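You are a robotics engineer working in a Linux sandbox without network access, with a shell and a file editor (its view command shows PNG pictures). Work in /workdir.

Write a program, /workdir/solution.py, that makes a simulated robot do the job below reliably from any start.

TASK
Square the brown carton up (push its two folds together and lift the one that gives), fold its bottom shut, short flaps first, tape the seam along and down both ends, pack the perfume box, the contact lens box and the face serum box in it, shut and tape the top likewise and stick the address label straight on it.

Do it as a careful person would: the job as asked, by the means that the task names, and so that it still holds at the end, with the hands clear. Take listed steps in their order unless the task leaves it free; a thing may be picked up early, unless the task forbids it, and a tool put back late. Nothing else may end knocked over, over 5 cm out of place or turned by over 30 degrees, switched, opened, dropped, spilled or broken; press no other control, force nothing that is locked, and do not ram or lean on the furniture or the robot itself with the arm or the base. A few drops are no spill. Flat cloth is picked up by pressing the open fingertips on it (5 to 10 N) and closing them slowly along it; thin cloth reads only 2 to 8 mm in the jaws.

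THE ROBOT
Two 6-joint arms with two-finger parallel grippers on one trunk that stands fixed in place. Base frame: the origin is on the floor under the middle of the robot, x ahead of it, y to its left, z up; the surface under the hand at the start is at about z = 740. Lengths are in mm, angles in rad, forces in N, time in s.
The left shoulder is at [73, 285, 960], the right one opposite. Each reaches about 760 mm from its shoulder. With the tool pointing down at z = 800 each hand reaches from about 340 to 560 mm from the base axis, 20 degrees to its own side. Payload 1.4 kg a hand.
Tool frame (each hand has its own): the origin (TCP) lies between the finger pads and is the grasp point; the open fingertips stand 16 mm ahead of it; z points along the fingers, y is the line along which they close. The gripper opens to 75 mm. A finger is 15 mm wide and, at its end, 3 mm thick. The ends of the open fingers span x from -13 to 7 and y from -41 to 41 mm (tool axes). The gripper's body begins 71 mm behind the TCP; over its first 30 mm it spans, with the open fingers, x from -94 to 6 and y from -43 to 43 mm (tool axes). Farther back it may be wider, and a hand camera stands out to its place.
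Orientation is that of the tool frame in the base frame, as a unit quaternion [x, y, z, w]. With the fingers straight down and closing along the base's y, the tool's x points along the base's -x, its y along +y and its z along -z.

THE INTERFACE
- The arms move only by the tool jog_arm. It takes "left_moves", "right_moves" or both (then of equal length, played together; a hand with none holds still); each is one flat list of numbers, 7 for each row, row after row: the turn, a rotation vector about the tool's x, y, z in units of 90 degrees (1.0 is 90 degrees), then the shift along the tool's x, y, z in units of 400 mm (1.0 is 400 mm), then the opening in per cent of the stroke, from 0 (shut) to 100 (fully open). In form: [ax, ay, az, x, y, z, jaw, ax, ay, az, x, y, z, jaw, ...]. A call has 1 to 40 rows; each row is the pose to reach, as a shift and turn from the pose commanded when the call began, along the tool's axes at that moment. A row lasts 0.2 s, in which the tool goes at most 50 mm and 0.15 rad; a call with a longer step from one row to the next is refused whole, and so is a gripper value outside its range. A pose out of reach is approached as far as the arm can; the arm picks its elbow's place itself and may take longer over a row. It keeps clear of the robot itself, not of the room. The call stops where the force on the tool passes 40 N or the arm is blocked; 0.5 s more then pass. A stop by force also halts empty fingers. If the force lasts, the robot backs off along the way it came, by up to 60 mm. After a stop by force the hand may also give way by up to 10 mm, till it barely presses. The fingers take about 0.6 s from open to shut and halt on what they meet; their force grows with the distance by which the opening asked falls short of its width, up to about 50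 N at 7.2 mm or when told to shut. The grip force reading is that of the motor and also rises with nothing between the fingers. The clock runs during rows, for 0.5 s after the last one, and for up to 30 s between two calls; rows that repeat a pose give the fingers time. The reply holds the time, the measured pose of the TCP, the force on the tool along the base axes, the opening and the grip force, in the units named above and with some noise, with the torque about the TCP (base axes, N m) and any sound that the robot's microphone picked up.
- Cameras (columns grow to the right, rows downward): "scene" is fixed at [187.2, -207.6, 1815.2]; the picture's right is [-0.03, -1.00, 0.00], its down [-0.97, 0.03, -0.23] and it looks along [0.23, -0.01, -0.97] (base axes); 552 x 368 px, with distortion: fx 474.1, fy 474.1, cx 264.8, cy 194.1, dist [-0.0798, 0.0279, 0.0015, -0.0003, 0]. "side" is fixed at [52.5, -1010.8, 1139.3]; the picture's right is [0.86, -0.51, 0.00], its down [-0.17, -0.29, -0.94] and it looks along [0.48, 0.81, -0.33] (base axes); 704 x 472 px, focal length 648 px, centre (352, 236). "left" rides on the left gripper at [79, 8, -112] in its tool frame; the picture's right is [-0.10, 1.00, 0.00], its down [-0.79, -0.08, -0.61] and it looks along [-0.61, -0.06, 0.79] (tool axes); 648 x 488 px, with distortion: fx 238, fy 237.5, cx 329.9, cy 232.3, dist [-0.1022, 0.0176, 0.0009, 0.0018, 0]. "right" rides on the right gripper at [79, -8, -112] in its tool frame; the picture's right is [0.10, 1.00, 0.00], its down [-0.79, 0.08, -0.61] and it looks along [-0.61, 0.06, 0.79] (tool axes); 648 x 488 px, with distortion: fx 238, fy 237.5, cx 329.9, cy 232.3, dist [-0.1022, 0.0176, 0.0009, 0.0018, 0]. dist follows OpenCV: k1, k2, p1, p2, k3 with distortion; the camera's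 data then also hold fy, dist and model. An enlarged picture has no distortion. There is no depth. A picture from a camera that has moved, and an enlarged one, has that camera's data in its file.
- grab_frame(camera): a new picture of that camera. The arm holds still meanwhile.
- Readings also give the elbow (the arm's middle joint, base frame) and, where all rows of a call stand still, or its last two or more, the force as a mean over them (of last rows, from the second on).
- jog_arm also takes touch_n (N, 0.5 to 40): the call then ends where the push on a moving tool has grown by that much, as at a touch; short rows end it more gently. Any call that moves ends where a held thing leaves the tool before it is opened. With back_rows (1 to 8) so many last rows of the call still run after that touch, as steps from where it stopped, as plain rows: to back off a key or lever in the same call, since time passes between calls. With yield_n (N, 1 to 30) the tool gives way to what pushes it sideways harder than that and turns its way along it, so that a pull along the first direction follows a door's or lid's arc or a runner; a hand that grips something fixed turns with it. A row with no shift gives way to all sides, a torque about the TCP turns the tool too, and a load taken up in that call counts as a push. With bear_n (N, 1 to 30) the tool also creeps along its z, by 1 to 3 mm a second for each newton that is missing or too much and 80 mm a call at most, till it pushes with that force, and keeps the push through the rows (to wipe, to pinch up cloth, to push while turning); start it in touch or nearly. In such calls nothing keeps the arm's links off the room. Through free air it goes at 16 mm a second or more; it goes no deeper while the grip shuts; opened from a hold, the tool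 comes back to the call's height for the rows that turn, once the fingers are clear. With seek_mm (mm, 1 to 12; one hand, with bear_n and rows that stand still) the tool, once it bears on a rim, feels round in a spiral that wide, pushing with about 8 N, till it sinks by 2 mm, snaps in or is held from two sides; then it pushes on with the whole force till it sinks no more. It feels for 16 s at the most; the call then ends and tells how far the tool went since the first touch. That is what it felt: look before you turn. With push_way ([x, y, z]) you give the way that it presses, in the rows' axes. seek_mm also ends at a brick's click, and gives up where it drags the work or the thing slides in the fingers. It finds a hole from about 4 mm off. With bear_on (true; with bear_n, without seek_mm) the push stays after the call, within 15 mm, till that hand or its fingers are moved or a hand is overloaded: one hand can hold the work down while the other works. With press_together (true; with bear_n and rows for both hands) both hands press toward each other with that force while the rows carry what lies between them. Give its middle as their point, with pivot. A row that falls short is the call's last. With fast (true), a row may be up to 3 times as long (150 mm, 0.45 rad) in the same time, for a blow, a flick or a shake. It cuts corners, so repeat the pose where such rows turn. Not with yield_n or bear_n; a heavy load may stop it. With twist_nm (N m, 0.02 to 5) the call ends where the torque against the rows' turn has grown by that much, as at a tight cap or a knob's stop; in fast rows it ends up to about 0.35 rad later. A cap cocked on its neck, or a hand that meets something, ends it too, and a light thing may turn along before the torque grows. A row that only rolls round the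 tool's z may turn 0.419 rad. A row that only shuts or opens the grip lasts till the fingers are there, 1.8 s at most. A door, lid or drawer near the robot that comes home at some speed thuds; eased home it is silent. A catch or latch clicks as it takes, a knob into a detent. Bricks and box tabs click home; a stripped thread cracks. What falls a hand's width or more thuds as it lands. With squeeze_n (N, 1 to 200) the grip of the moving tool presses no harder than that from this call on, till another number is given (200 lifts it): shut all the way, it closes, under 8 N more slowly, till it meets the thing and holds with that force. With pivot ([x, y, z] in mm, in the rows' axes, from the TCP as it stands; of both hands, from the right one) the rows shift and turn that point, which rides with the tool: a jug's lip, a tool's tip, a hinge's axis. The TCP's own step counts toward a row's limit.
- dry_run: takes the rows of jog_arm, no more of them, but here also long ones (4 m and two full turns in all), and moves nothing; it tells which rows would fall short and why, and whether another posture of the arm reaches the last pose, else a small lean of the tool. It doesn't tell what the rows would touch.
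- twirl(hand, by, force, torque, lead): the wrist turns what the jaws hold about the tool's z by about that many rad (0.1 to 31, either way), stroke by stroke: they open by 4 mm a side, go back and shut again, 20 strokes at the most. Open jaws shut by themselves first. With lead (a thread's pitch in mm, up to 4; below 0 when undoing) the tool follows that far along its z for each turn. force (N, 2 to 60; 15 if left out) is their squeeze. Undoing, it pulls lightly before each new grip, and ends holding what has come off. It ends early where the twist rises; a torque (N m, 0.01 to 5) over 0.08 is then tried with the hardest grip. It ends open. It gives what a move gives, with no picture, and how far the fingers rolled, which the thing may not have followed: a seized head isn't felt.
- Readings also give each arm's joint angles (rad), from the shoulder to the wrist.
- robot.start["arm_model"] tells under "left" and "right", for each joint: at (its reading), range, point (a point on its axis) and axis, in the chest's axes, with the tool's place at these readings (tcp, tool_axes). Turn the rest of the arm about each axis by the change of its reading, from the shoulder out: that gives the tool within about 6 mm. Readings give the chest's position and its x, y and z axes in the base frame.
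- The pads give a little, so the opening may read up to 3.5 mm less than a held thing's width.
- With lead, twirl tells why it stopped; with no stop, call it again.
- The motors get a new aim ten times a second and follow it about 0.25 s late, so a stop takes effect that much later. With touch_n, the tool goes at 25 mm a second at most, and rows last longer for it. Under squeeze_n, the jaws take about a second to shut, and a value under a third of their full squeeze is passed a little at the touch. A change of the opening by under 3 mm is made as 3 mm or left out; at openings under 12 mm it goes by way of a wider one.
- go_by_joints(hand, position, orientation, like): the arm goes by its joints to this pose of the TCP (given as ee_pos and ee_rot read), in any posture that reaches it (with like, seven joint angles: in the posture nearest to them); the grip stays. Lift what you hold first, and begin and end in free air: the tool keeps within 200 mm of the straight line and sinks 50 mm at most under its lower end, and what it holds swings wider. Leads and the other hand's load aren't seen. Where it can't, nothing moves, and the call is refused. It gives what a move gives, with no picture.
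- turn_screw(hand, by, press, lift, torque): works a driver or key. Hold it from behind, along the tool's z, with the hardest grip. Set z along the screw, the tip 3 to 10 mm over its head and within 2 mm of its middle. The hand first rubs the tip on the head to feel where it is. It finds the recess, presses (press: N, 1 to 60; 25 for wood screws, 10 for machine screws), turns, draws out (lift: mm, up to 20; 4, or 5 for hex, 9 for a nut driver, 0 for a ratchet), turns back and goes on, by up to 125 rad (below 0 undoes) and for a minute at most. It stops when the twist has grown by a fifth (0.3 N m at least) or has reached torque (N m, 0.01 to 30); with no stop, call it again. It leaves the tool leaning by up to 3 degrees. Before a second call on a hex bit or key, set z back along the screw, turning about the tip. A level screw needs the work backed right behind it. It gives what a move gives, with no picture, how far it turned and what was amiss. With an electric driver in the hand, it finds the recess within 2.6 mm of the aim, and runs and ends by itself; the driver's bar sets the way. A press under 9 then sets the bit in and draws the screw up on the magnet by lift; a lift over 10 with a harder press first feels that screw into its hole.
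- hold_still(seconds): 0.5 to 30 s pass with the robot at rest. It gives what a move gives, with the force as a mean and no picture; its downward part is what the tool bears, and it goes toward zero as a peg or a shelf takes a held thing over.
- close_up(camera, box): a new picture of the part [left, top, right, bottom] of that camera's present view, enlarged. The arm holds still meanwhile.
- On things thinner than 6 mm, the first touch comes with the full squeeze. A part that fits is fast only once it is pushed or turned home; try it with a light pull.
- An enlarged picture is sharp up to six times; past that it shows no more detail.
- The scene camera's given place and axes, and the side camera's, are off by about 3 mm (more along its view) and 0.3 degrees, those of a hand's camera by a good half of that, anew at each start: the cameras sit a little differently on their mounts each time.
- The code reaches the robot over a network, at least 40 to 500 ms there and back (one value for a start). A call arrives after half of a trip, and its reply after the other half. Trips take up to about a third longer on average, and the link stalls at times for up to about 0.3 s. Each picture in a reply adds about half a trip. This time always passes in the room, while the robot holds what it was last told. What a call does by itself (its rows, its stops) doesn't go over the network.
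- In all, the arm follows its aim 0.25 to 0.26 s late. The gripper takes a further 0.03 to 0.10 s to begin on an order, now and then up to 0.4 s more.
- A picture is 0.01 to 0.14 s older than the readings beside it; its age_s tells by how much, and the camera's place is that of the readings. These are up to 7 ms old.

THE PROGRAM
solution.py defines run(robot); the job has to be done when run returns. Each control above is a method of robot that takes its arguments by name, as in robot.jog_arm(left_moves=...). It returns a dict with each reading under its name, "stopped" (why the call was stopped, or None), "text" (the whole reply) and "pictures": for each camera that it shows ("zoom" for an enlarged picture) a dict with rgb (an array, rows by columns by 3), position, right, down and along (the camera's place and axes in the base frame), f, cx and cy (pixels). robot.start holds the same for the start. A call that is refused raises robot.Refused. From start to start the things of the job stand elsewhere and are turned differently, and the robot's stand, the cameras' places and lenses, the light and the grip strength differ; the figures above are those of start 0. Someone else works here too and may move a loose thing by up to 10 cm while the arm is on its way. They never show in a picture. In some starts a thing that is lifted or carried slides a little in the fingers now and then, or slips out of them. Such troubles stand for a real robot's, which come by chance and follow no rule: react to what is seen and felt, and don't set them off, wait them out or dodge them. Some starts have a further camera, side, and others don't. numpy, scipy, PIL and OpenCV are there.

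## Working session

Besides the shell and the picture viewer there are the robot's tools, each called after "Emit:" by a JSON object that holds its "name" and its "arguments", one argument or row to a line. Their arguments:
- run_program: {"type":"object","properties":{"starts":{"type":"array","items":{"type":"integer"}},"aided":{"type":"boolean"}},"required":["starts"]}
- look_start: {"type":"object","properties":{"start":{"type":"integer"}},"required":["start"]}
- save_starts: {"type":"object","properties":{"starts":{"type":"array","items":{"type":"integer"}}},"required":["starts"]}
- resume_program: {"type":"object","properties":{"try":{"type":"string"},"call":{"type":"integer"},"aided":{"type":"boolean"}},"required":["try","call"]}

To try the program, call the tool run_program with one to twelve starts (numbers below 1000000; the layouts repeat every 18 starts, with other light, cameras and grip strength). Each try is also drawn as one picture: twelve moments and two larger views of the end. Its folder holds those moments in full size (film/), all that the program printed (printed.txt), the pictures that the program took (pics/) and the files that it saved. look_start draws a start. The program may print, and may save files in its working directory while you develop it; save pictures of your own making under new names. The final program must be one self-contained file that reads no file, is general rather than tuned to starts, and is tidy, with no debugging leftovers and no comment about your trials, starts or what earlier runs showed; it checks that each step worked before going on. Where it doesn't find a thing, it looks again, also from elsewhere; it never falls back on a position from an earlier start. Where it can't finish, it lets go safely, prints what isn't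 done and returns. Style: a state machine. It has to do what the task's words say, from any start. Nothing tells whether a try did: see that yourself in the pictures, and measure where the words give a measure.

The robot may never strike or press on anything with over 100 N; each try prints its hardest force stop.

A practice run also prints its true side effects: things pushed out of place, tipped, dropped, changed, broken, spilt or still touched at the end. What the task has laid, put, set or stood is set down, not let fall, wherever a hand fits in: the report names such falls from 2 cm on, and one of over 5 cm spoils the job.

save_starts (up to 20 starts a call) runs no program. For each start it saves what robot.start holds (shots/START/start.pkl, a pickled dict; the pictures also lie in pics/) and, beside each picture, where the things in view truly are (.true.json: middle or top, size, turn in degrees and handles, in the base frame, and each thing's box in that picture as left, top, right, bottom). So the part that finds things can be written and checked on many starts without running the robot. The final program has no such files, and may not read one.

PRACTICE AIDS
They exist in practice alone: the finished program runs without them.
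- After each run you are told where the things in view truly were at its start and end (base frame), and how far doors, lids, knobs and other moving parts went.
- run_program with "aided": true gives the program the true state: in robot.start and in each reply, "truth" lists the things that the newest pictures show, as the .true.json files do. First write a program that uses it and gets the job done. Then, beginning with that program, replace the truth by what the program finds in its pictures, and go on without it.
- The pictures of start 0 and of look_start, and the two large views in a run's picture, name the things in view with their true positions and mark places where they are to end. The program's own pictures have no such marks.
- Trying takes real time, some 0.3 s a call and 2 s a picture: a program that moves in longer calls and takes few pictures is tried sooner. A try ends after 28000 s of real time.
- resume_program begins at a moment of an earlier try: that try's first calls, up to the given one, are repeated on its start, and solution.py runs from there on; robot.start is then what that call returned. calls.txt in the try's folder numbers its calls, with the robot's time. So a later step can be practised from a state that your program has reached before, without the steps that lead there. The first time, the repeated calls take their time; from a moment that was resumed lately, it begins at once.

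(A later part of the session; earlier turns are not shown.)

```bash
cd /workdir && cat dev/tape.py && cat dev/gun.py
```

```text
# ---------------------------------------------------------------- taping

PAST_END, TAIL, HEELED = HALF[0] + 12, 46.0, 60.0


def gun_at(K, s, u, beta):
    """The gun with its roller s to the left of the carton's middle and u over its top, tilted by beta from hanging."""
    nose = -Z * np.cos(beta * DEG) - K.left * np.sin(beta * DEG)
    return placed(frame(-K.far, nose), K.middle + s * K.left + (HALF[1] + u) * Z, ROLLER)


def straddle_posture(arms, K, boxes):
    """The open left hand astride the seam; at(height)."""

    def at(lean, up):
        return placed(leaning(K.left, lean, K.left), K.middle + 60 * K.left + (WALL_HALF[0] + BOARD / 2 + up) * Z, (5, 0, 16))

    return choose(arms, LEFT, at, (35, 45, 25), lambda at: [(at(up), boxes, []) for up in (70, 0)], 75, 12)


def pin_posture(arms, K, grip, boxes):
    """The left fingertips on the far flap, out of the gun's way; at(height)."""
    sweep = np.vstack([arms.balls(RIGHT, gun_at(K, *stop) @ grip, 22) for stop in
                       ((0, 12, 0), (50, 12, 10), (100, 5, 30), (125, 10, 46), (120, -55, 50), (125, -55, 15))])

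    def at(option, up):
        s, lean, way, spin = option
        away = K.left * np.cos(way * DEG) + K.far * np.sin(way * DEG)
        return placed(leaning(away, lean, away) @ rot(Z, spin * DEG), K.middle + s * K.left + 56 * K.far + (HALF[1] + up) * Z, (3, 0, 16))

    options = choices((20, 0, 40), (45, 38), (45, 60, 75), (-45, -70, -90))
    return choose(arms, LEFT, at, options, lambda at: [(at(up), boxes, []) for up in (30, -12)], 0, 20, sweep)


def taping_spare(arms, K, boxes):
    """The least room that the hands have in taping a carton that stands there."""
    held, arms.load[RIGHT] = arms.load[RIGHT], carried(TAPING_GRIP, GUN_BALLS)
    stops = ((-160, -45, -30), (-PAST_END, -TAIL, -30), (-PAST_END, 25, -15), (-60, 12, -6), (0, 12, 0), (45, 12, 10), (95, 12, 30),
             (PAST_END + 10, 15, 50), (PAST_END - 25, -TAIL, HEELED), (PAST_END, -TAIL, 26), (HALF[0] + 45, 60, 15))
    steps = [(gun_at(K, *stop) @ TAPING_GRIP, boxes, []) for stop in stops]
    wrist = max(arms.solve(RIGHT, T)[0][4] for T, _, _ in steps) / DEG
    spare = [score(arms, RIGHT, steps, 22, None, 20, -np.inf) - 8, 2 * (163 - wrist)]
    if min(spare) > -10:
        spare += [straddle_posture(arms, K, boxes).spare - 6, pin_posture(arms, K, TAPING_GRIP, boxes).spare - 10]
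    arms.load[RIGHT] = held
    return min(spare)


class Taper:
    """Lays one strip with the gun in the right hand, from the right end wall over the seam to the left one.

    A stop of the roller is (s, u, beta, along, up): its place as in gun_at, and its push in newtons.
    """

    def __init__(self, arms, eyes, K, grip, boxes):
        self.arms, self.eyes, self.K, self.grip, self.boxes = arms, eyes, K, grip, boxes
        self.axes = np.column_stack([K.far, K.left, Z])
        self.aside = 0.0

    def aim(self, s, u, beta, along=0, up=0):
        pushes = (GUN_WEIGHT[0], GUN_WEIGHT[1] * Z), (ROLLER, along * self.K.left + up * Z)
        T = shifted(gun_at(self.K, s, u, beta), self.aside * self.K.far) @ self.grip
        return self.arms.exerting(RIGHT, T, *[(apply(inv(self.grip), p), force) for p, force in pushes])

    def lead(self, *stop, speed=30):
        """Takes the roller to a stop and tells where it got to: beyond the seam, to the left, above the top."""
        arms = self.arms
        arms.move(RIGHT, self.aim(*stop), speed=speed)
        where = (apply(arms.at(RIGHT) @ inv(self.grip), ROLLER) - self.K.middle) @ self.axes - HALF[1] * Z
        self.aside -= 0.4 * np.clip(where[0], -6, 6)
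        self.grip = check_grip(arms, self.eyes, self.grip)
        G = arms.at(RIGHT) @ inv(self.grip)
        where = (apply(G, ROLLER) - self.K.middle) @ self.axes - HALF[1] * Z
        0 and note("roller", np.round(stop).astype(int), where, (G[:3, 2] @ self.axes)[1:] / DEG, "grip", difference(TAPING_GRIP, self.grip)[1] / DEG, self.grip[[0, 2], 3], self.aside)
        return where

    def reach(self, s, u, beta, way, there):
        """Leads the roller on, against the tape's pull, till it is there."""
        for pull in (0.5, 2, 3.5, 5):
            if there(self.lead(s, u, beta, *np.multiply(way, pull))):
                return
        raise Trouble("the roller didn't get round the corner")

    def flatten(self):
        arms = self.arms
        at = need(straddle_posture(arms, self.K, self.boxes), "hold the flaps down")
        arms.grip(LEFT, STROKE, squeeze_n=200)
        arms.travel(LEFT, at(75), self.boxes + self.K.panels(), keep=10)
        for up, gap in ((40, 75), (28, 72), (18, 62), (9, 50), (3, 40), (0, 36)):
            arms.jaw[LEFT] = gap / STROKE * 100
            arms.press_through({LEFT: [at(up)]})
        arms.move(LEFT, arms.exerting(LEFT, arms.aim(LEFT), (TIP, -9 * Z)), speed=40)
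        note("flat", arms.miss(LEFT, at(0)) @ self.axes, arms.felt(LEFT, TIP) @ self.axes)
        self.K.flaps[self.K.upper][:] = np.pi / 2
        return at

    def stick(self):
        """Presses the tape's end on the right wall and rolls up it; the tape is heard once it holds."""
        for push in (6, 8, 11):
            self.lead(-PAST_END - 22, -TAIL, -30, speed=60)
            self.lead(-PAST_END - 10, -TAIL, -30, speed=60)
            self.arms.heard = ""
            self.lead(-PAST_END, -TAIL, -30, push, 0)
            self.lead(-PAST_END, -26, -26, push, 1)
            self.lead(-PAST_END, -8, -22, push - 1, 1.5)
            if "rip" in self.arms.heard:
                return
        raise Trouble("the tape didn't stick to the end wall")

    def pin(self, at):
        """Moves the left hand out of the seam's way, and holds the carton down with it."""
        arms = self.arms
        arms.grip(LEFT, 0)
        arms.travel(LEFT, at(30), self.boxes + self.K.panels(), keep=10, guarded=False)
        arms.move(LEFT, at(2), speed=50)
        before = arms.miss(LEFT, at(0))
        arms.move(LEFT, arms.exerting(LEFT, at(0), (TIP, -15 * Z)), speed=40)
        sway = (arms.miss(LEFT, at(0)) - before) @ self.K.far
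        note("pin", before @ self.axes, arms.miss(LEFT, at(0)) @ self.axes, arms.felt(LEFT, TIP) @ self.axes)
        if abs(sway) > 6 and self.K.upper == BOTTOM:
            self.K.T = shifted(self.K.T, sway * self.K.far)

    def cut(self):
        """Tips the gun till its blade bites."""
        self.arms.heard = ""
        for beta in (48, 40, 32, 24):
            blade = gun_at(self.K, 0, 0, beta)[:3, :3] @ (BLADE - ROLLER) @ self.K.left
            self.lead(HALF[0] + max(12, -blade), -TAIL, beta, -4.5, -1.5, speed=40)
            if "snap" in self.arms.heard:
                return

    def lay(self):
        arms = self.arms
        pin = need(pin_posture(arms, self.K, self.grip, self.boxes), "hold the carton down", -4)
        arms.travel(RIGHT, self.aim(-160, -TAIL, -30), self.boxes + self.K.panels(), keep=20, low=True)
        astride = self.flatten()
        self.grip = check_grip(arms, self.eyes, self.grip)
        self.stick()
        self.reach(-PAST_END, 20, -15, (0, 1), lambda where: where[2] > 15)
        self.reach(-100, 18, -12, (1, 0.3), lambda where: where[1] > -106 and where[2] > 11)
        for s in (-95, -72, -48, -24, 0):
            self.lead(s, 12, s / 10, 0.7, -7)
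        arms.move(LEFT, shifted(astride(45), 15 * self.K.left), speed=60)
        self.pin(pin)
        for s, beta in ((24, 5), (48, 12), (72, 21), (94, 30)):
            self.lead(s, 12, beta, 0.7, -7)
        self.lead(102, 13, 36, 0.7, 0)
        self.reach(PAST_END + 6, 13, 50, (1, 0), lambda where: where[1] > PAST_END + 2)
        self.reach(PAST_END + 6, -3, HEELED, (0.3, -1), lambda where: where[2] < 0)
        for u in (-10, -28, -TAIL):
            self.lead(PAST_END, u, HEELED, -6, -1.5)
        self.cut()
        self.lead(HALF[0] + 55, -TAIL, 30)
        self.lead(HALF[0] + 55, 60, 20, speed=60)
        arms.travel(RIGHT, self.aim(-100, 60, -10), self.boxes + self.K.panels(), keep=20, guarded=False)
        arms.move(LEFT, pin(30), speed=50)


def tape_share(view, T, x0, x1):
    """The share of a band along a face's middle that has the tape's colour, or a tinge or gloss that the board beside it lacks."""
    look = np.dstack([view.chroma, 0.6 * np.log(view.grey + 0.02)])
    sides = [np.median(view.sample(look, face(T, x0, x1, y, y + 14, 0)[None])[0], 0) for y in (-54, 40)]
    unlike = np.min([np.linalg.norm(look - side, axis=2) for side in sides], 0) > 0.08
    return shows(view, view.mask(TAPE) | unlike & (view.grey > 0.25), face(T, x0, x1, -17, 17, 0))[0]


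def seam_taped(view, K):
    """The share of the seam's length along which the picture shows tape."""
    top = pose(frame(Z, K.left), K.middle + HALF[1] * Z)
    return np.mean([tape_share(view, top, s - 8, s + 8) > 0.5 for s in np.linspace(-90, 90, 10)])


def tail_taped(arms, eyes, K, hand, boxes):
    """The share of tape, as the hand's camera sees it, on the upper part of the end wall on its side."""
    own = SIDE[hand] * K.left
    wall = pose(frame(own, -Z), K.middle + HALF[0] * own + HALF[1] * Z)
    eyes.go_looking(hand, wall[:3, 3] - 20 * Z, -own - 0.8 * Z, (200, 240, 170), boxes)
    view = eyes.look(hand)
    keep(view, "tail")
    return tape_share(view, wall, 6, 30)

# ---------------------------------------------------------------- the tape gun

# The gun's frame: origin on the table under its middle as it lies on its side, x toward its nose, z along the roll's axis.
ROLL, ROLLER, BLADE, GUN_WEIGHT = vec(36, 7, 54), vec(142, -52, 28), vec(131, -27, 28), (vec(30, 0, 26), 5.5)
HANDLE, HANDLE_GAP, CORE, ROLL_RIM = (vec(-92, -20, 29), vec(63, 10.5, 13.5)), (15, 30), 36.2, 54.6
GUN_BALLS = np.array([(36 + 30 * np.cos(a), 7 + 30 * np.sin(a), z, 24) for a in np.arange(8) * np.pi / 4 for z in (20, 38)]
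                     + [(x, -20, 29, 15) for x in (-140, -115, -90, -65, -40)] + [(100, -22, z, 14) for z in (12, 42)], float)
TAPING_GRIP = pose(frame(vec(np.sin(17 * DEG), 0, -np.cos(17 * DEG)), X), (-52, -20, 24))
# Grips for moving it, as (way the camera faces, lean, place along the handle), and ways in which it may slide between the pads.
SHOVING_GRIPS = ((-1, 25, -58), (1, 17, -52), (-1, 35, -58), (-1, 15, -66), (1, 5, -60), (-1, 45, -58), (1, 28, -52), (-1, 53, -58),
                 (1, -10, -100), (1, -28, -100), (-1, -10, -125), (-1, -28, -125))
SLIDES = (0, 0), (0, 14), (0, 28), (-16, 0), (16, 0), (0, -14)


def guess_gun(view):
    red, amber = view.mask(RED), view.mask(AMBER)
    parts = [(red, disc(36, 7, 34), 0.4), (red, oblong(-145, -40, -28, -12), 0.4), (amber, disc(36, 7, 54), 0.4)]
    G, value = Plan(view, TABLE + 45, 3.0, (200, -900), (850, -150)).match(parts, np.arange(-180, 180, 5) * DEG)
    return G if value > 0.6 else None


def fit_gun(view, G, reaches=(14, 7, 4)):
    """The pose of the gun that lies on the table, and the share of its edges that were found.

    In a hand's picture its height is fitted too, since a stretched arm hangs lower than it reads.
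    """
    def moved(x):
        return shifted(slid(G, x), x[3:].sum() * Z)

    edges = joined_edges(ring_edges(ROLL, CORE), box_edges(*HANDLE, apply(inv(G), view.T[:3, 3])))
    size = (1, 1, 0.01) if view.mount is None else (1, 1, 0.01, 1)
    x, share, _ = fit_edges(view, edges, view.tint(RED), lambda x: inv(moved(x)) @ view.T, size, reaches, 0.08)
    return moved(x), share * (abs(moved(x)[2, 3] - TABLE) < 11)


def fit_grip(view, grip, lifted):
    """The tool's pose in the frame of the gun that it holds, and the share of the roll's edges that were found.

    On the table the gun lies level; once lifted it may turn and slide between the pads.
    """
    free = (np.eye(6) * vec(0, 0.01, 0, 1, 1, 1))[[1, 3, 4, 5] if lifted else [3, 4, 5]]
    core = ring_edges(ROLL, CORE)
    for edges, reaches in ((core, (30, 16, 8)), (joined_edges(core, ring_edges(ROLL, ROLL_RIM)), (8, 4, 3))):
        x, share, _ = fit_edges(view, edges, view.tint(RED), lambda x: nudged(grip, x @ free) @ view.mount,
                                np.ones(len(free)), reaches, 0.1)
        grip = nudged(grip, x @ free)
    return grip, share


def gun_box(G):
    return G @ pose(np.eye(3), (0, 0, 29)), vec(155, 64, 29)


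def holding_gun(arms, G, grip):
    """The aim at which the right hand holds the gun at G."""
    return arms.exerting(RIGHT, G @ grip, (apply(inv(grip), GUN_WEIGHT[0]), GUN_WEIGHT[1] * Z))


def check_grip(arms, eyes, grip):
    """How the gun sits in the hand now."""
    if not HANDLE_GAP[0] < arms.gap(RIGHT) < HANDLE_GAP[1]:
        arms.load[RIGHT] = None
        raise Trouble("the tape gun has left the hand")
    view, top = eyes.look(RIGHT), 0.2
    for start in [shifted(grip, vec(x, 0, z)) for x, z in SLIDES]:
        seen, share = fit_grip(view, start, True)
        if share > top and apart(seen, start)[1] < 20 * DEG:
            grip, top = seen, share
        if top > 0.42:
            break
    arms.load[RIGHT] = carried(grip, GUN_BALLS)
    return grip


def grasp_gun(arms, eyes, G, grip, boxes):
    """Shuts the fingers on the handle. Returns where the gun lies and how it sits in the hand."""
    arms.grip(RIGHT, 55, squeeze_n=200)
    arms.travel(RIGHT, shifted(G @ grip, 70 * Z), boxes + [gun_box(G)], keep=15, guarded=False)
    for heights in ((48, 36), (24, 12, 0)):
        view = eyes.look(RIGHT)
        seen, share = fit_gun(view, G, (24, 12, 6, 3))
        G = seen if share > 0.3 else G
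        there = coloured(view, RED, G @ pose(np.eye(3), HANDLE[0]), HANDLE[1]) > 0.75
        note("gun", G[:3, 3], share, coloured(view, RED, G @ pose(np.eye(3), HANDLE[0]), HANDLE[1]))
        if not there or not arms.lower(RIGHT, [shifted(G @ grip, up * Z) for up in heights], 60):
            raise Trouble("the tape gun isn't where it was")
    arms.settle({RIGHT: G @ grip})
    arms.grip(RIGHT, 0)
    arms.rest()
    if not HANDLE_GAP[0] < arms.gap(RIGHT) < HANDLE_GAP[1]:
        raise Trouble("the fingers missed the tape gun's handle")
    return G, fit_grip(eyes.look(RIGHT), grip, False)[0]


def slid_in_hand(grip):
    far, turn = apart(grip, TAPING_GRIP)
    return far > 9 or turn > 10 * DEG


def take_gun(arms, eyes, G, boxes):
    """Lifts the gun for taping. Returns where it lay and how it sits in the hand."""
    G, grip = grasp_gun(arms, eyes, G, TAPING_GRIP, boxes)
    arms.load[RIGHT] = carried(grip, GUN_BALLS)
    for heights in ((0, 25), (90,)):
        arms.move(RIGHT, *[holding_gun(arms, shifted(G, up * Z), grip) for up in heights], speed=50)
        grip = check_grip(arms, eyes, grip)
        if slid_in_hand(grip):
            break
    note("grip", difference(TAPING_GRIP, grip) / vec(DEG, DEG, DEG, 1, 1, 1))
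    return G, grip


def gun_spare(arms, G, boxes):
    """The room that the right hand has in lifting the gun from there for taping."""
    steps = [(holding_gun(arms, shifted(G, up * Z), TAPING_GRIP), boxes, []) for up in (0, 90)]
    return score(arms, RIGHT, steps, 55, None, 20, -np.inf) - 4


def shove_posture(arms, G, goal, boxes):
    """A grip on the handle with which the gun can be moved from G to the goal; at(gun, height)."""

    def at(option, gun, up=0):
        (flip, lean, x), roll = option
        R = rot(X, roll * DEG) @ frame(vec(np.sin(lean * DEG), 0, -np.cos(lean * DEG)), flip * X)
        return shifted(gun, up * Z) @ pose(R, (x, -20, 27))

    options = [(grip, roll) for roll in (0, 12, -12, 24, -24, 34, -34) for grip in SHOVING_GRIPS]
    return choose(arms, RIGHT, at, options, lambda at: [(at(gun, up), boxes, []) for gun in (G, goal) for up in (0, 70)], 55, 8)


def shove_gun(arms, eyes, G, goal, boxes):
    """Moves the gun a short way, just clear of the table. Returns where it lay."""
    at = need(shove_posture(arms, G, goal, boxes), "move the tape gun")
    with trying(arms, RIGHT, at):
        G, grip = grasp_gun(arms, eyes, G, at(np.eye(4)), boxes)
        goal = shifted(goal, (G[2, 3] - goal[2, 3]) * Z)
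        arms.move(RIGHT, *[holding_gun(arms, shifted(blend(G, goal, s), 4 * Z), grip) for s in (0, 0.5, 1)], speed=40, spin=0.3)
        arms.move(RIGHT, goal @ grip, speed=20)
    arms.grip(RIGHT, 50)
    arms.back_off(RIGHT, Z)
    return G


def put_gun(arms, eyes, G, grip, boxes):
    """Lays the gun on its side at G."""
    arms.travel(RIGHT, holding_gun(arms, shifted(G, 45 * Z), grip), boxes, keep=15, guarded=False, low=True)
    grip = check_grip(arms, eyes, grip)
    arms.move(RIGHT, holding_gun(arms, shifted(G, 3 * Z), grip), speed=50)
    arms.move(RIGHT, G @ grip, speed=20)
    arms.grip(RIGHT, 50)
    arms.load[RIGHT] = None
    arms.back_off(RIGHT, Z)
```

```bash
cd /workdir && cat dev/job.py
```

```text
# ---------------------------------------------------------------- the job

# Where the carton may stand for each kind of work, as (x, y, yaw), the likelier places first.
FLAT_PLACES = choices((380, 350, 410, 320, 440), (-183, -210, -155, -240, -125, -275), (8, 0, 16))
SHORT_PLACES = choices((380, 360, 400, 340, 420, 320), (-140, -120, -160, -100, -185), (-8, -13, -3, 4))
LONG_PLACES = choices((380, 400, 360, 420, 340), (-200, -170, -230, -260, -290), (-8, -2, -13, 5))
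TAPING_PLACES = choices((385, 365, 405, 345, 425, 445, 325, 465), (-140, -170, -110, -200, -80, -235), (43, 48, 38))
LYING_PLACES = choices((420, 395, 445, 370, 470, 345), (-140, -110, -175, -210, -80, -245), (0, 12, -12, -25))
PACKING_PLACES = choices((370, 350, 390, 330, 410, 310), (-80, -55, -110, -30), (-30, -38, -22, -46))
LABEL_PLACES = choices((380, 350, 410, 320), (-150, -260, 20, -300), (28, 15, 5, 42, -10))
SPOTS = choices((170, 215, 260, 143, 305, 238, 350), (330, 280, 385, 235, 440, 495, 360), (0, 30, -30, 60, 90, -60))
LOOKOUTS = ((LEFT, (380, 170)), (RIGHT, (420, -450)), (RIGHT, (400, -180)), (LEFT, (400, -20)))
WORK_LEFT, GUN_LEFT, TRIES = 90.0, -475.0, 6


def best(candidates, spare, enough=2.0):
    """The first candidate with enough room, else the one with most, and that room. The demand eases as the search goes on."""
    top = None, -np.inf
    for n, candidate in enumerate(candidates):
        value = spare(candidate)
        if value > top[1]:
            top = candidate, value
        if top[1] >= enough - min(0.08 * n, 4):
            break
    return top


def least(*spares):
    """The least of some rooms, which are worked out only as long as there is hope."""
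    value = np.inf
    for spare in spares:
        value = min(value, spare())
        if value < -8:
            break
    return value


def offset(A, B):
    """How far a thing of the carton's size moves between two poses."""
    return np.dot(apart(A, B), (1, 150))


def near(K):
    """Places round the one that the carton has."""
    return choices(K.middle[0] + vec(0, -20, 20, -40, 40), K.middle[1] + vec(0, 30, -30, 60), K.yaw + vec(0, -10, 10, -20))


class Job:
    """The state machine. Each state looks at the work, does one step if that is needed, and returns the next state."""

    def __init__(self, robot):
        self.robot, self.arms = robot, Arms(robot)
        self.eyes = Eyes(robot, self.arms)
        self.K = self.G = self.L = self.edges = None
        self.beyond = [block(900, -210, 0, (500, 540, 400))]
        self.uncalibrated, self.goods, self.inside, self.taped = list(HANDS), {}, [], []
        self.gun_home = self.gun_taken = self.grip = self.good_held = self.label_held = None
        self.labelled, self.tidied, self.counts = False, False, Counter()

    def run(self):
        state = self.find_flat
        while state:
            try:
                state = state()
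            except (Trouble, self.robot.Refused) as trouble:
                state = self.recover(state, trouble)
        print(f"Not done: {self.undone()}." if self.undone() else "The carton is packed, taped and labelled.")

    def attempt(self, what, tries=TRIES):
        """Counts a try, and tells how many went before it."""
        self.counts[what] += 1
        if self.counts[what] > tries:
            raise Spent(f"I didn't manage to {what}")
        return self.counts[what] - 1

    # -------- knowing where things are

    def around(self, *but):
        """What hands and carton keep clear of."""
        if self.edges is None:
            return self.beyond + [block(500, 0, 0, (700, 1600, 80))]
        things = dict(self.goods, gun=gun_box(self.G), feeder=feeder_box(self.L), label=(self.L, vec(*LABEL_HALF, 3)))
        return self.beyond + [box for name, box in things.items() if name not in but]

    def everything(self, *but):
        return self.around(*but) + (self.K.panels() if self.K else [])

    def park(self):
        """Takes both hands out of the scene camera's way, the one with the shorter way first if it can."""
        arms, away = self.arms, [h for h in HANDS if apart(self.arms.aim(h), PARK[h])[0] > 30]
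        away.sort(key=lambda h: apart(arms.aim(h), PARK[h])[0])
        for hand in away[:-1]:
            with suppress(Trouble):
                arms.travel(hand, PARK[hand], self.everything(), guarded=False)
                away.remove(hand)
        for hand in away[::-1]:
            arms.travel(hand, PARK[hand], self.everything(), guarded=False)

    def views(self):
        """Pictures to search in: the scene camera's, then the hand cameras' from several places."""
        self.park()
        yield self.eyes.look("scene")
        for hand, (x, y) in LOOKOUTS:
            with suppress(Trouble):
                self.eyes.go_looking(hand, vec(x, y, TABLE), -Z, (330, 280), self.everything())
                view = self.eyes.look(hand)
                self.park()
                yield view

    def find(self, what, guess):
        for view in self.views():
            found = guess(view)
            if found is not None:
                return view, found
        raise Trouble(f"I can't find the {what}")

    def see_flat(self):
        view, C = self.find("flat carton", guess_flat)
        C, share = fit_flat(self.eyes.closer(view, apply(C, (75, 0, 10)), 190), C)
        if share < 0.4:
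            raise Trouble("the flat carton's edges aren't clear")
        self.K = opened(C)
        self.eyes.note_backdrop(self.K)
        note("flat", C[:2, 3], self.K.yaw, share)

    def see_gun(self):
        view, G = self.find("tape gun", guess_gun)
        fitted, share = fit_gun(self.eyes.closer(view, apply(G, (0, 0, 30)), 160), G)
        self.G = fitted if share > 0.3 else G

    def see_label(self):
        view, L = self.find("address label", guess_label)
        fitted, share = fit_fed_label(self.eyes.closer(view, L[:3, 3], 90), L)
        self.L = fitted if share > 0.4 else L

    def see_good(self, name):
        view, box = self.find(name, lambda view: guess_good(view, name))
        fitted, share = fit_good(self.eyes.closer(view, box[0][:3, 3], 90), name, box)
        self.goods[name] = fitted if share > 0.4 else box

    def see(self, skew=0, flaps=0):
        """Finds the opened carton again; its skew and its upper flaps may be off by about so many degrees."""
        def fit(M):
            return fit_carton(sight, M, (15, 15, 6, skew, *(flaps * (M.flaps[M.upper] < 80 * DEG) * (not M.lying))))

        self.park()
        K = self.K
        for wide in (False, False, True, False, True):
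            sight = self.eyes.sight(K.middle + 30 * Z)
            before, (K, _) = K, max(map(fit, rough_cartons(sight, self.K) if wide else [K]), key=lambda found: found[1])
            N = unfolded(sight, K)
            K = K if N is K else fit(N)[0]
            note("seen", describe(K), sight.agreement(K))
            if sight.agreement(K) > 0.7 and apart(K.T, before.T)[0] < 40:
                self.K = K
                return sight
        raise Trouble("I can't make out how the carton stands")

    def guard(self):
        if displaced(self.eyes.sight(self.K.middle + 30 * Z), self.K):
            raise Trouble("the carton has been moved")

    # -------- choosing and reaching places

    def overhang(self, K):
        return self.edges[0] - min(T[0, 3] - np.abs(T[0, :3]) @ half for T, half in K.panels())

    def stands(self, K):
        """Whether the carton is on the table, but for its flaps or a corner, and clear of the other things."""
        allowed = 60 if K.lying else 50 if abs(K.yaw) > 30 else 25 if K.upper == LID else -8
        return self.overhang(K) < allowed and carton_room(K, self.around()) > 10

    def place(self, K, places, *spares, enough=2.0):
        """The carton at the place that has most room by all these measures, and that room."""
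        candidates = sorted(filter(self.stands, (K.moved(*place) for place in places)), key=lambda N: not N.lying and self.overhang(N) > 25)
        N, room = best(candidates, lambda N: least(*[partial(spare, N) for spare in spares]), enough)
        note("place", N and describe(N), room)
        if N is None:
            raise Trouble("no room for the carton")
        return N, room

    def carrier(self):
        """How the standing carton is moved, and the room for that: by a flap while it is empty and one is upright."""
        by_flap = not self.inside and self.K.flaps[self.K.upper][self.K.facing(-self.K.far)] < 20 * DEG
        return (carry_by_flap, flap_spare) if by_flap else (carry, carry_spare)

    def bring(self, places, spare):
        """Moves the standing carton to one of the places, unless it has room enough where it is."""
        if spare(self.K) < 0:
            goal, room = self.place(self.K, places, spare, lambda N: self.carrier()[1](self.arms, N, N, self.around()))
            self.carry_to(goal, lambda K: spare(K) >= min(room - 2, 0))

    def carry_to(self, goal, there):
        """Takes the standing carton toward the goal, in several goes if need be, till it is as good as there."""
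        arms, boxes = self.arms, self.around()
        for _ in range(5):
            K, (move, way_spare) = self.K, self.carrier()
            if there(K) or offset(K.T, goal.T) < 8:
                return
            (x, y, _), (dx, dy, _), turn = goal.middle, K.middle - goal.middle, K.yaw - goal.yaw
            stages = choices(x + vec(0, -20, dx / 2, -40, dx), y + vec(0, dy / 2, dy), goal.yaw + vec(0, turn / 2, turn))
            stages = [goal] + [N for N in (K.moved(*stage) for stage in stages[1:])
                               if offset(N.T, K.T) > 25 and self.stands(N)]
            N, _ = best(stages, lambda N: least(lambda: way_spare(arms, K, N, boxes),
                                                lambda: max(way_spare(arms, N, goal, boxes), -3) + 1), 0)
            move(arms, K, N, boxes)
            self.K = N
            self.see(10 * (not self.taped), 8)
        raise Trouble("the carton didn't get to its place")

    def stand(self, places, spare):
        """Stands the lying carton up: at one of the places if a hand can take it there, else about where it lies."""
        arms, K, boxes = self.arms, self.K, self.around()
        reach = partial(flap_spare, arms, K, boxes=boxes)
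        N, _ = self.place(tumbled(K), places, reach, spare)
        if reach(N) < -2:
            N, _ = self.place(tumbled(K), near(K), reach)
        carry_by_flap(arms, K, N, boxes)
        self.K = N
        self.see(10 * (not self.taped), 10)

    def ready_gun(self):
        """Turns the gun so that it can be taken for taping, and moves it out of the carton's way."""
        for _ in range(4):
            if gun_spare(self.arms, self.G, self.everything("gun")) >= 0 and self.G[1, 3] < GUN_LEFT + 15:
                return
            astray = self.gun_taken is not None and offset(self.G, self.gun_taken) > 40
            self.shove(self.gun_taken if astray else self.better_for_gun())
        raise Trouble("the tape gun didn't come to lie well")

    def better_for_gun(self):
        arms, G, boxes = self.arms, self.G, self.everything("gun")
        moves = choices((0, -25, -50, 25, -80), (0, -25, -50, 30, 60, 100), (0, 10, 18, 26, 34, 42, 50, -15, -35))
        goals = [slid(G, (dx, min(0, GUN_LEFT - G[1, 3]) + dy, turn * DEG + 1e-9)) for dx, dy, turn in moves]
        goal, room = best((M for M in goals if M[0, 3] > self.edges[0] + 80 and M[1, 3] < GUN_LEFT + 5), lambda M: least(
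            lambda: gun_spare(arms, M, boxes) - 4,
            lambda: min(clearance(carried(inv(blend(G, M, s)), GUN_BALLS), boxes) for s in (0.5, 1)) - 6,
            lambda: shove_posture(arms, G, M, boxes).spare - 2))
        if goal is None:
            raise Trouble("no room for the tape gun")
        note("gun goal", difference(G, goal)[2] / DEG, goal[:2, 3] - G[:2, 3], room)
        return goal

    def shove(self, goal):
        """Moves the gun to the goal, or as far toward it as one grip allows."""
        arms, G, boxes = self.arms, self.G, self.everything("gun")
        self.G, _ = best([blend(G, goal, s) for s in (1, 0.75, 0.5, 0.3)], lambda M: shove_posture(arms, G, M, boxes).spare, 0.5)
        lay = shove_gun(arms, self.eyes, G, self.G, boxes)
        self.gun_home = lay if self.gun_home is None else self.gun_home
        self.see_gun()

    def put_aside(self, name):
        """Moves a box to a free spot left of the work, where the hand can take it again."""
        arms, (B, half), boxes = self.arms, self.goods[name], self.everything(name)
        along = np.array([(x * half[0], 0, 0, half[1]) for x in np.linspace(-1, 1, 5)])
        spots = [block(x, y, (yaw + end) * DEG + 1e-9, 2 * half)[0] for y, x, yaw in SPOTS for end in (0, 180)]

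        def free(view, bare, S):
            ground = face(S, -half[0] - 8, half[0] + 8, -half[1] - 8, half[1] + 8, -half[2])
            return (ground[:, 1].min() > WORK_LEFT + 20 and np.prod(shows(view, bare, ground)) > 0.9
                    and clearance(carried(inv(S), along), boxes) > 22)

        def spare(hand, grips, S):
            return least(lambda: good_posture(arms, [S], half, boxes).spare - 4,
                         lambda: good_posture(arms, [B, S], half, boxes, hand, grips).spare - 1)

        ways = [(min(good_posture(arms, [B], half, boxes, hand, grips).spare, 6), hand, grips)
                for grips, hand in product((LEVEL_GRIP, ROLLED_GRIP), HANDS)]
        ways = sorted((way for way in ways if way[0] >= 0), key=lambda way: -way[0])
        for view in islice(self.views(), 2):
            open_spots = list(filter(partial(free, view, bare_table(view)), spots))
            for _, hand, grips in ways:
                S, room = best(open_spots, partial(spare, hand, grips))
                note("aside", name, hand, grips[0], S is not None and S[:2, 3], room)
                if room >= -1:
                    self.take(name, hand, good_posture(arms, [B, S], half, boxes, hand, grips))
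                    self.goods[name] = S, half
                    return self.set_down()
        raise Trouble(f"no room to move the {name}")

    def take(self, name, hand, posture):
        at = need(posture, f"take the {name}")
        self.good_held = name, hand, at
        with trying(self.arms, hand, at):
            self.goods[name] = pick(self.arms, self.eyes, hand, name, self.goods[name], at, self.everything(name))

    def set_down(self):
        name, hand, at = self.good_held
        set_aside(self.arms, hand, at, *self.goods[name], self.everything(name))
        self.good_held = None

    # -------- the states

    def find_flat(self):
        self.attempt("find the carton")
        self.see_flat()
        far = max(T[0, 3] + np.abs(T[0, :3]) @ half for T, half in self.K.panels())
        self.beyond = [block(max(far + 10, 600) + 250, -210, 0, (500, 540, 400))]
        return self.calibrate

    def calibrate(self):
        """Finds each arm's offsets from its camera's pictures of the flat carton."""
        if not self.uncalibrated:
            return self.survey
        arms, eyes, hand = self.arms, self.eyes, self.uncalibrated[0]
        self.attempt(f"calibrate the {hand} arm", 4)
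        C, sights, arms.fix[hand] = flat_frame(self.K), [], np.zeros(9)
        for T in eyes.viewpoints(hand, apply(C, (75, 0, 10)), self.around()):
            with suppress(Trouble):
                arms.travel(hand, T, self.around())
                view = eyes.look(hand)
                seen, share, normal = fit_camera(view, C)
                if share > 0.3:
                    sights.append((view.raw, seen, normal))
                    misfits = eyes.calibrate(hand, sights)
        self.see_flat()
        far, turn = apart(C, flat_frame(self.K))
        note("calibrated", hand, len(sights), sights and misfits, far)
        if far < 3 and turn < DEG and len(sights) >= 4 and np.sort(misfits)[3] < 8:
            self.uncalibrated.remove(hand)
        return self.calibrate

    def survey(self):
        self.attempt("find all things")
        self.see_gun()
        self.see_label()
        for name in GOODS:
            self.see_good(name)
        self.edges = table_edges(self.eyes.look("scene"))
        self.arms.guard = self.guard
        return self.clear_table

    def clear_table(self):
        """Moves the boxes and the gun out of the carton's way."""
        for name, (B, half) in self.goods.items():
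            if B[1, 3] - np.abs(B[1, :3]) @ half < WORK_LEFT:
                self.attempt(f"move the {name} aside")
                self.put_aside(name)
                self.see_good(name)
                return self.clear_table
        self.ready_gun()
        return self.lay_ready

    def lay_ready(self):
        """Slides the flat carton to where it can be squared and stood up."""
        self.see_flat()
        arms, K, boxes = self.arms, self.K, self.around()

        def standing_spare(N):
            squared = opened(flat_frame(N), 85)
            return flap_spare(arms, squared, tumbled(squared), boxes)

        spares = lambda N: squaring_spare(arms, N, boxes), standing_spare
        here = least(*[partial(spare, K) for spare in spares])
        if here >= 0 or self.counts["slide the carton"] >= 2 and here >= -4:
            return self.square
        self.attempt("slide the carton")
        N, _ = self.place(K, FLAT_PLACES, *spares, lambda N: sliding_spare(arms, K, N, boxes) + 5, enough=7)
        slide(arms, K, N, boxes)
        self.K = N
        return self.lay_ready

    def square(self):
        self.attempt("square the carton")
        Squarer(self.arms, self.K, self.around()).square()
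        self.K = opened(flat_frame(self.K), 85)
        self.see(skew=20)
        return self.stand_up

    def stand_up(self):
        if not self.K.lying:
            return self.fold_shorts
        self.attempt("stand the carton up")
        self.stand(SHORT_PLACES, lambda N: shorts_spare(self.arms, N, self.around()))
        return self.stand_up

    def fold_shorts(self):
        arms, boxes = self.arms, self.around()
        for hand in (RIGHT, LEFT):
            K = self.K
            if K.flaps[K.upper][K.facing(SIDE[hand] * K.left)] < 60 * DEG:
                failures = self.attempt(f"fold the {hand} short flap of the {END_NAMES[K.upper]}")
                self.bring(SHORT_PLACES, lambda N: shorts_spare(arms, N, boxes) + 3)
                fold_shorts(arms, self.K, hand, boxes, failures)
                self.K.skew = np.pi / 2
                self.see(6 * (not self.taped), 10)
                return self.fold_shorts
        return self.fold_longs

    def fold_longs(self):
        arms, boxes = self.arms, self.around()
        for side, name in ((-1, "near"), (1, "far")):
            K = self.K
            if K.flaps[K.upper][K.facing(side * K.far)] < HALF_SHUT * DEG:
                self.attempt(f"fold the {name} long flap of the {END_NAMES[K.upper]}", 4)
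                self.bring(LONG_PLACES, lambda N: longs_spare(arms, N, boxes))
                fold_long(arms, self.K, self.K.facing(side * self.K.far), boxes)
                self.see(4 * (not self.taped), 10)
                return self.fold_longs
        return self.tape

    def tape(self):
        arms, end = self.arms, self.K.upper
        self.attempt(f"tape the {END_NAMES[end]}", 6)
        self.K.flaps[end][::2] = np.minimum(self.K.flaps[end][::2], (GABLE + 10) * DEG)
        self.bring(TAPING_PLACES, lambda N: taping_spare(arms, N, self.around("gun")))
        self.see_gun()
        self.ready_gun()
        self.grip = TAPING_GRIP
        self.G, self.grip = take_gun(arms, self.eyes, self.G, self.everything("gun"))
        self.gun_taken, self.gun_home = self.G, self.G if self.gun_home is None else self.gun_home
        if slid_in_hand(self.grip):
            raise Trouble("the tape gun has slid in the fingers")
        self.K.skew = np.pi / 2
        taper = Taper(arms, self.eyes, self.K, self.grip, self.around("gun"))
        try:
            taper.lay()
        finally:
            self.grip = taper.grip
        return self.check_tape

    def return_gun(self):
        put_gun(self.arms, self.eyes, self.G, self.grip, self.everything("gun"))
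        self.grip = None

    def check_tape(self):
        self.attempt("see the tape", 12)
        if self.grip is not None:
            self.return_gun()
        view = self.see().view
        arms, K = self.arms, self.K
        shares = [seam_taped(view, K)]
        for hand in HANDS:
            with suppress(Trouble):
                shares.append(tail_taped(arms, self.eyes, K, hand, self.everything()))
        note("tape", *shares)
        if min(shares) < 0.5:
            print(f"The tape on the {END_NAMES[K.upper]} isn't whole; I lay another strip.")
            return self.tape
        self.taped.append(K.upper)
        return self.turn_over if K.upper == BOTTOM else self.peel_label

    def turn_over(self):
        """Lays the carton on a long wall, and stands it on its bottom by a lid flap."""
        arms, K, boxes = self.arms, self.K, self.around()
        if K.upper == LID and not K.lying:
            return self.pack
        tries = self.attempt("turn the carton over", 8)
        if K.lying:
            self.stand(PACKING_PLACES, lambda N: packing_spare(arms, N, boxes))
            return self.turn_over

        def spare(M, N):
            return least(lambda: carry_spare(arms, M, N, boxes), lambda: flap_spare(arms, N, tumbled(N), boxes))

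        N, room = self.place(tumbled(K), LYING_PLACES + near(K), partial(spare, K))
        if room < -1 and tries < 3:
            N, _ = self.place(tumbled(K), LYING_PLACES, lambda N: spare(K.moved(*N.middle[:2], N.yaw), N))
            self.carry_to(K.moved(*N.middle[:2], N.yaw), lambda M: spare(M, N) >= -1)
        else:
            carry(arms, K, N, boxes)
            self.K = N
            self.see()
        return self.turn_over

    def pack(self):
        arms = self.arms
        name = next((name for name in GOODS if name not in self.inside), None)
        self.see(flaps=8)
        if name is None:
            return self.fold_shorts
        failures = self.attempt(f"pack the {name}", 7)
        self.bring(PACKING_PLACES, lambda N: packing_spare(arms, N, self.around()))
        if failures > 0 and len(self.inside) == 2 or failures > 1 and self.inside:
            make_room(arms, self.K, self.around())
        self.see_good(name)
        B, half = self.goods[name]
        posture = good_posture(arms, [B], half, self.everything(name))
        if posture.spare < 2:
            self.put_aside(name)
            return self.pack
        self.take(name, LEFT, posture)
        put_in(arms, self.K, self.goods[name][1], LANES[len(self.inside)], self.around(name), failures > 3)
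        self.good_held = None
        self.look_inside()
        return self.pack

    def look_inside(self):
        """Notes the boxes that the left hand's camera sees in the carton."""
        self.arms.grip(LEFT, 48, squeeze_n=200)
        self.arms.travel(LEFT, in_carton(self.K, MIDDLE_LANE, OVER_CARTON), self.everything(), keep=10, guarded=False)
        for name in packed(self.eyes.look(LEFT), self.K):
            if name not in self.inside:
                self.inside.append(name)
                del self.goods[name]
        note("inside", self.inside)

    def peel_label(self):
        arms = self.arms
        failures = self.attempt("peel the label off")
        self.see_label()
        L, boxes = self.L, self.around("feeder", "label")

        def spare(hand, N):
            return labelling_spare(arms, L, N, hand, boxes)

        self.bring(LABEL_PLACES, lambda N: best(HANDS, lambda hand: spare(hand, N))[1])
        hand, _ = best(HANDS, lambda hand: spare(hand, self.K), 0)
        at = need(label_posture(arms, L, self.K, hand, boxes), "take the label", -2)
        peel(arms, self.eyes, hand, at, L, self.everything("label"), min(failures, 3))
        self.label_held = hand, at
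        return self.stick_label

    def stick_label(self):
        self.attempt("stick the label on", 3)
        hand, at = self.label_held
        lay_label(self.arms, hand, at, self.K, self.around("label"))
        self.label_held = None
        self.see()
        slant = label_slant(self.eyes.zoom(self.K.middle + HALF[1] * Z, 120), self.K, hand)
        note("slant", slant)
        if slant is None:
            return self.peel_label
        self.labelled = slant < 8
        return self.tidy

    def tidy(self):
        """Puts the gun back as it lay, and takes the hands away."""
        self.attempt("put the tape gun back")
        self.see_gun()
        far, turn = apart(self.G, self.gun_home)
        if far > 20 or turn > 12 * DEG:
            self.shove(self.gun_home)
            return self.tidy
        self.park()
        self.tidied = True
        return None

    # -------- trouble

    def let_go(self, anywhere):
        """Puts down what the hands hold, but for the label, and draws them back."""
        arms = self.arms
        for hand in HANDS:
            if anywhere and arms.load[hand] is not None and arms.gap(hand) > 15:
                with suppress(Trouble):
                    arms.lower(hand, [shifted(arms.aim(hand), -down * Z) for down in range(10, 300, 10)])
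                arms.load[hand] = None
        if self.grip is not None and arms.load[RIGHT] is not None:
            arms.back_off(LEFT)
            arms.back_off(RIGHT, Z)
            self.return_gun()
        if self.good_held and arms.load[self.good_held[1]] is not None and arms.gap(self.good_held[1]) > 15:
            self.set_down()
        self.grip = self.good_held = None
        for hand in HANDS:
            if not self.label_held or self.label_held[0] != hand:
                arms.load[hand] = None
                if arms.gap(hand) > 0.6:
                    arms.grip(hand, max(arms.gap(hand) + 12, 30), squeeze_n=200)
                arms.back_off(hand)
        self.park()

    def recover(self, state, trouble):
        """Lets go, looks at everything anew, and tells which state to go on with."""
        print(f"{state.__name__}: {trouble}")
        note("TROUBLE", state.__name__, trouble)
        for anywhere in (False, False, True, True):
            with suppress(Trouble, self.robot.Refused):
                self.let_go(anywhere)
                if isinstance(trouble, Spent) or self.counts["trouble"] > 20:
                    break
                self.counts["trouble"] += 1
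                return self.look_anew(state)
        return None

    def look_anew(self, state):
        if self.edges is None:
            return self.find_flat
        if state in (self.clear_table, self.lay_ready, self.square):
            state = self.clear_table
            self.see_flat()
        else:
            self.see(8 * (not self.taped), 25)
        if state == self.pack:
            with suppress(Trouble):
                self.look_inside()
        with suppress(Trouble):
            self.see_gun()
        for name in list(self.goods):
            self.see_good(name)
        return state

    def undone(self):
        steps = [("taping the bottom", BOTTOM in self.taped), *[(f"packing the {name}", name in self.inside) for name in GOODS],
                 ("taping the top", LID in self.taped), ("the label", self.labelled), ("putting the tape gun back", self.tidied)]
        return ", ".join(step for step, done in steps if not done)


def run(robot):
    Job(robot).run()
```

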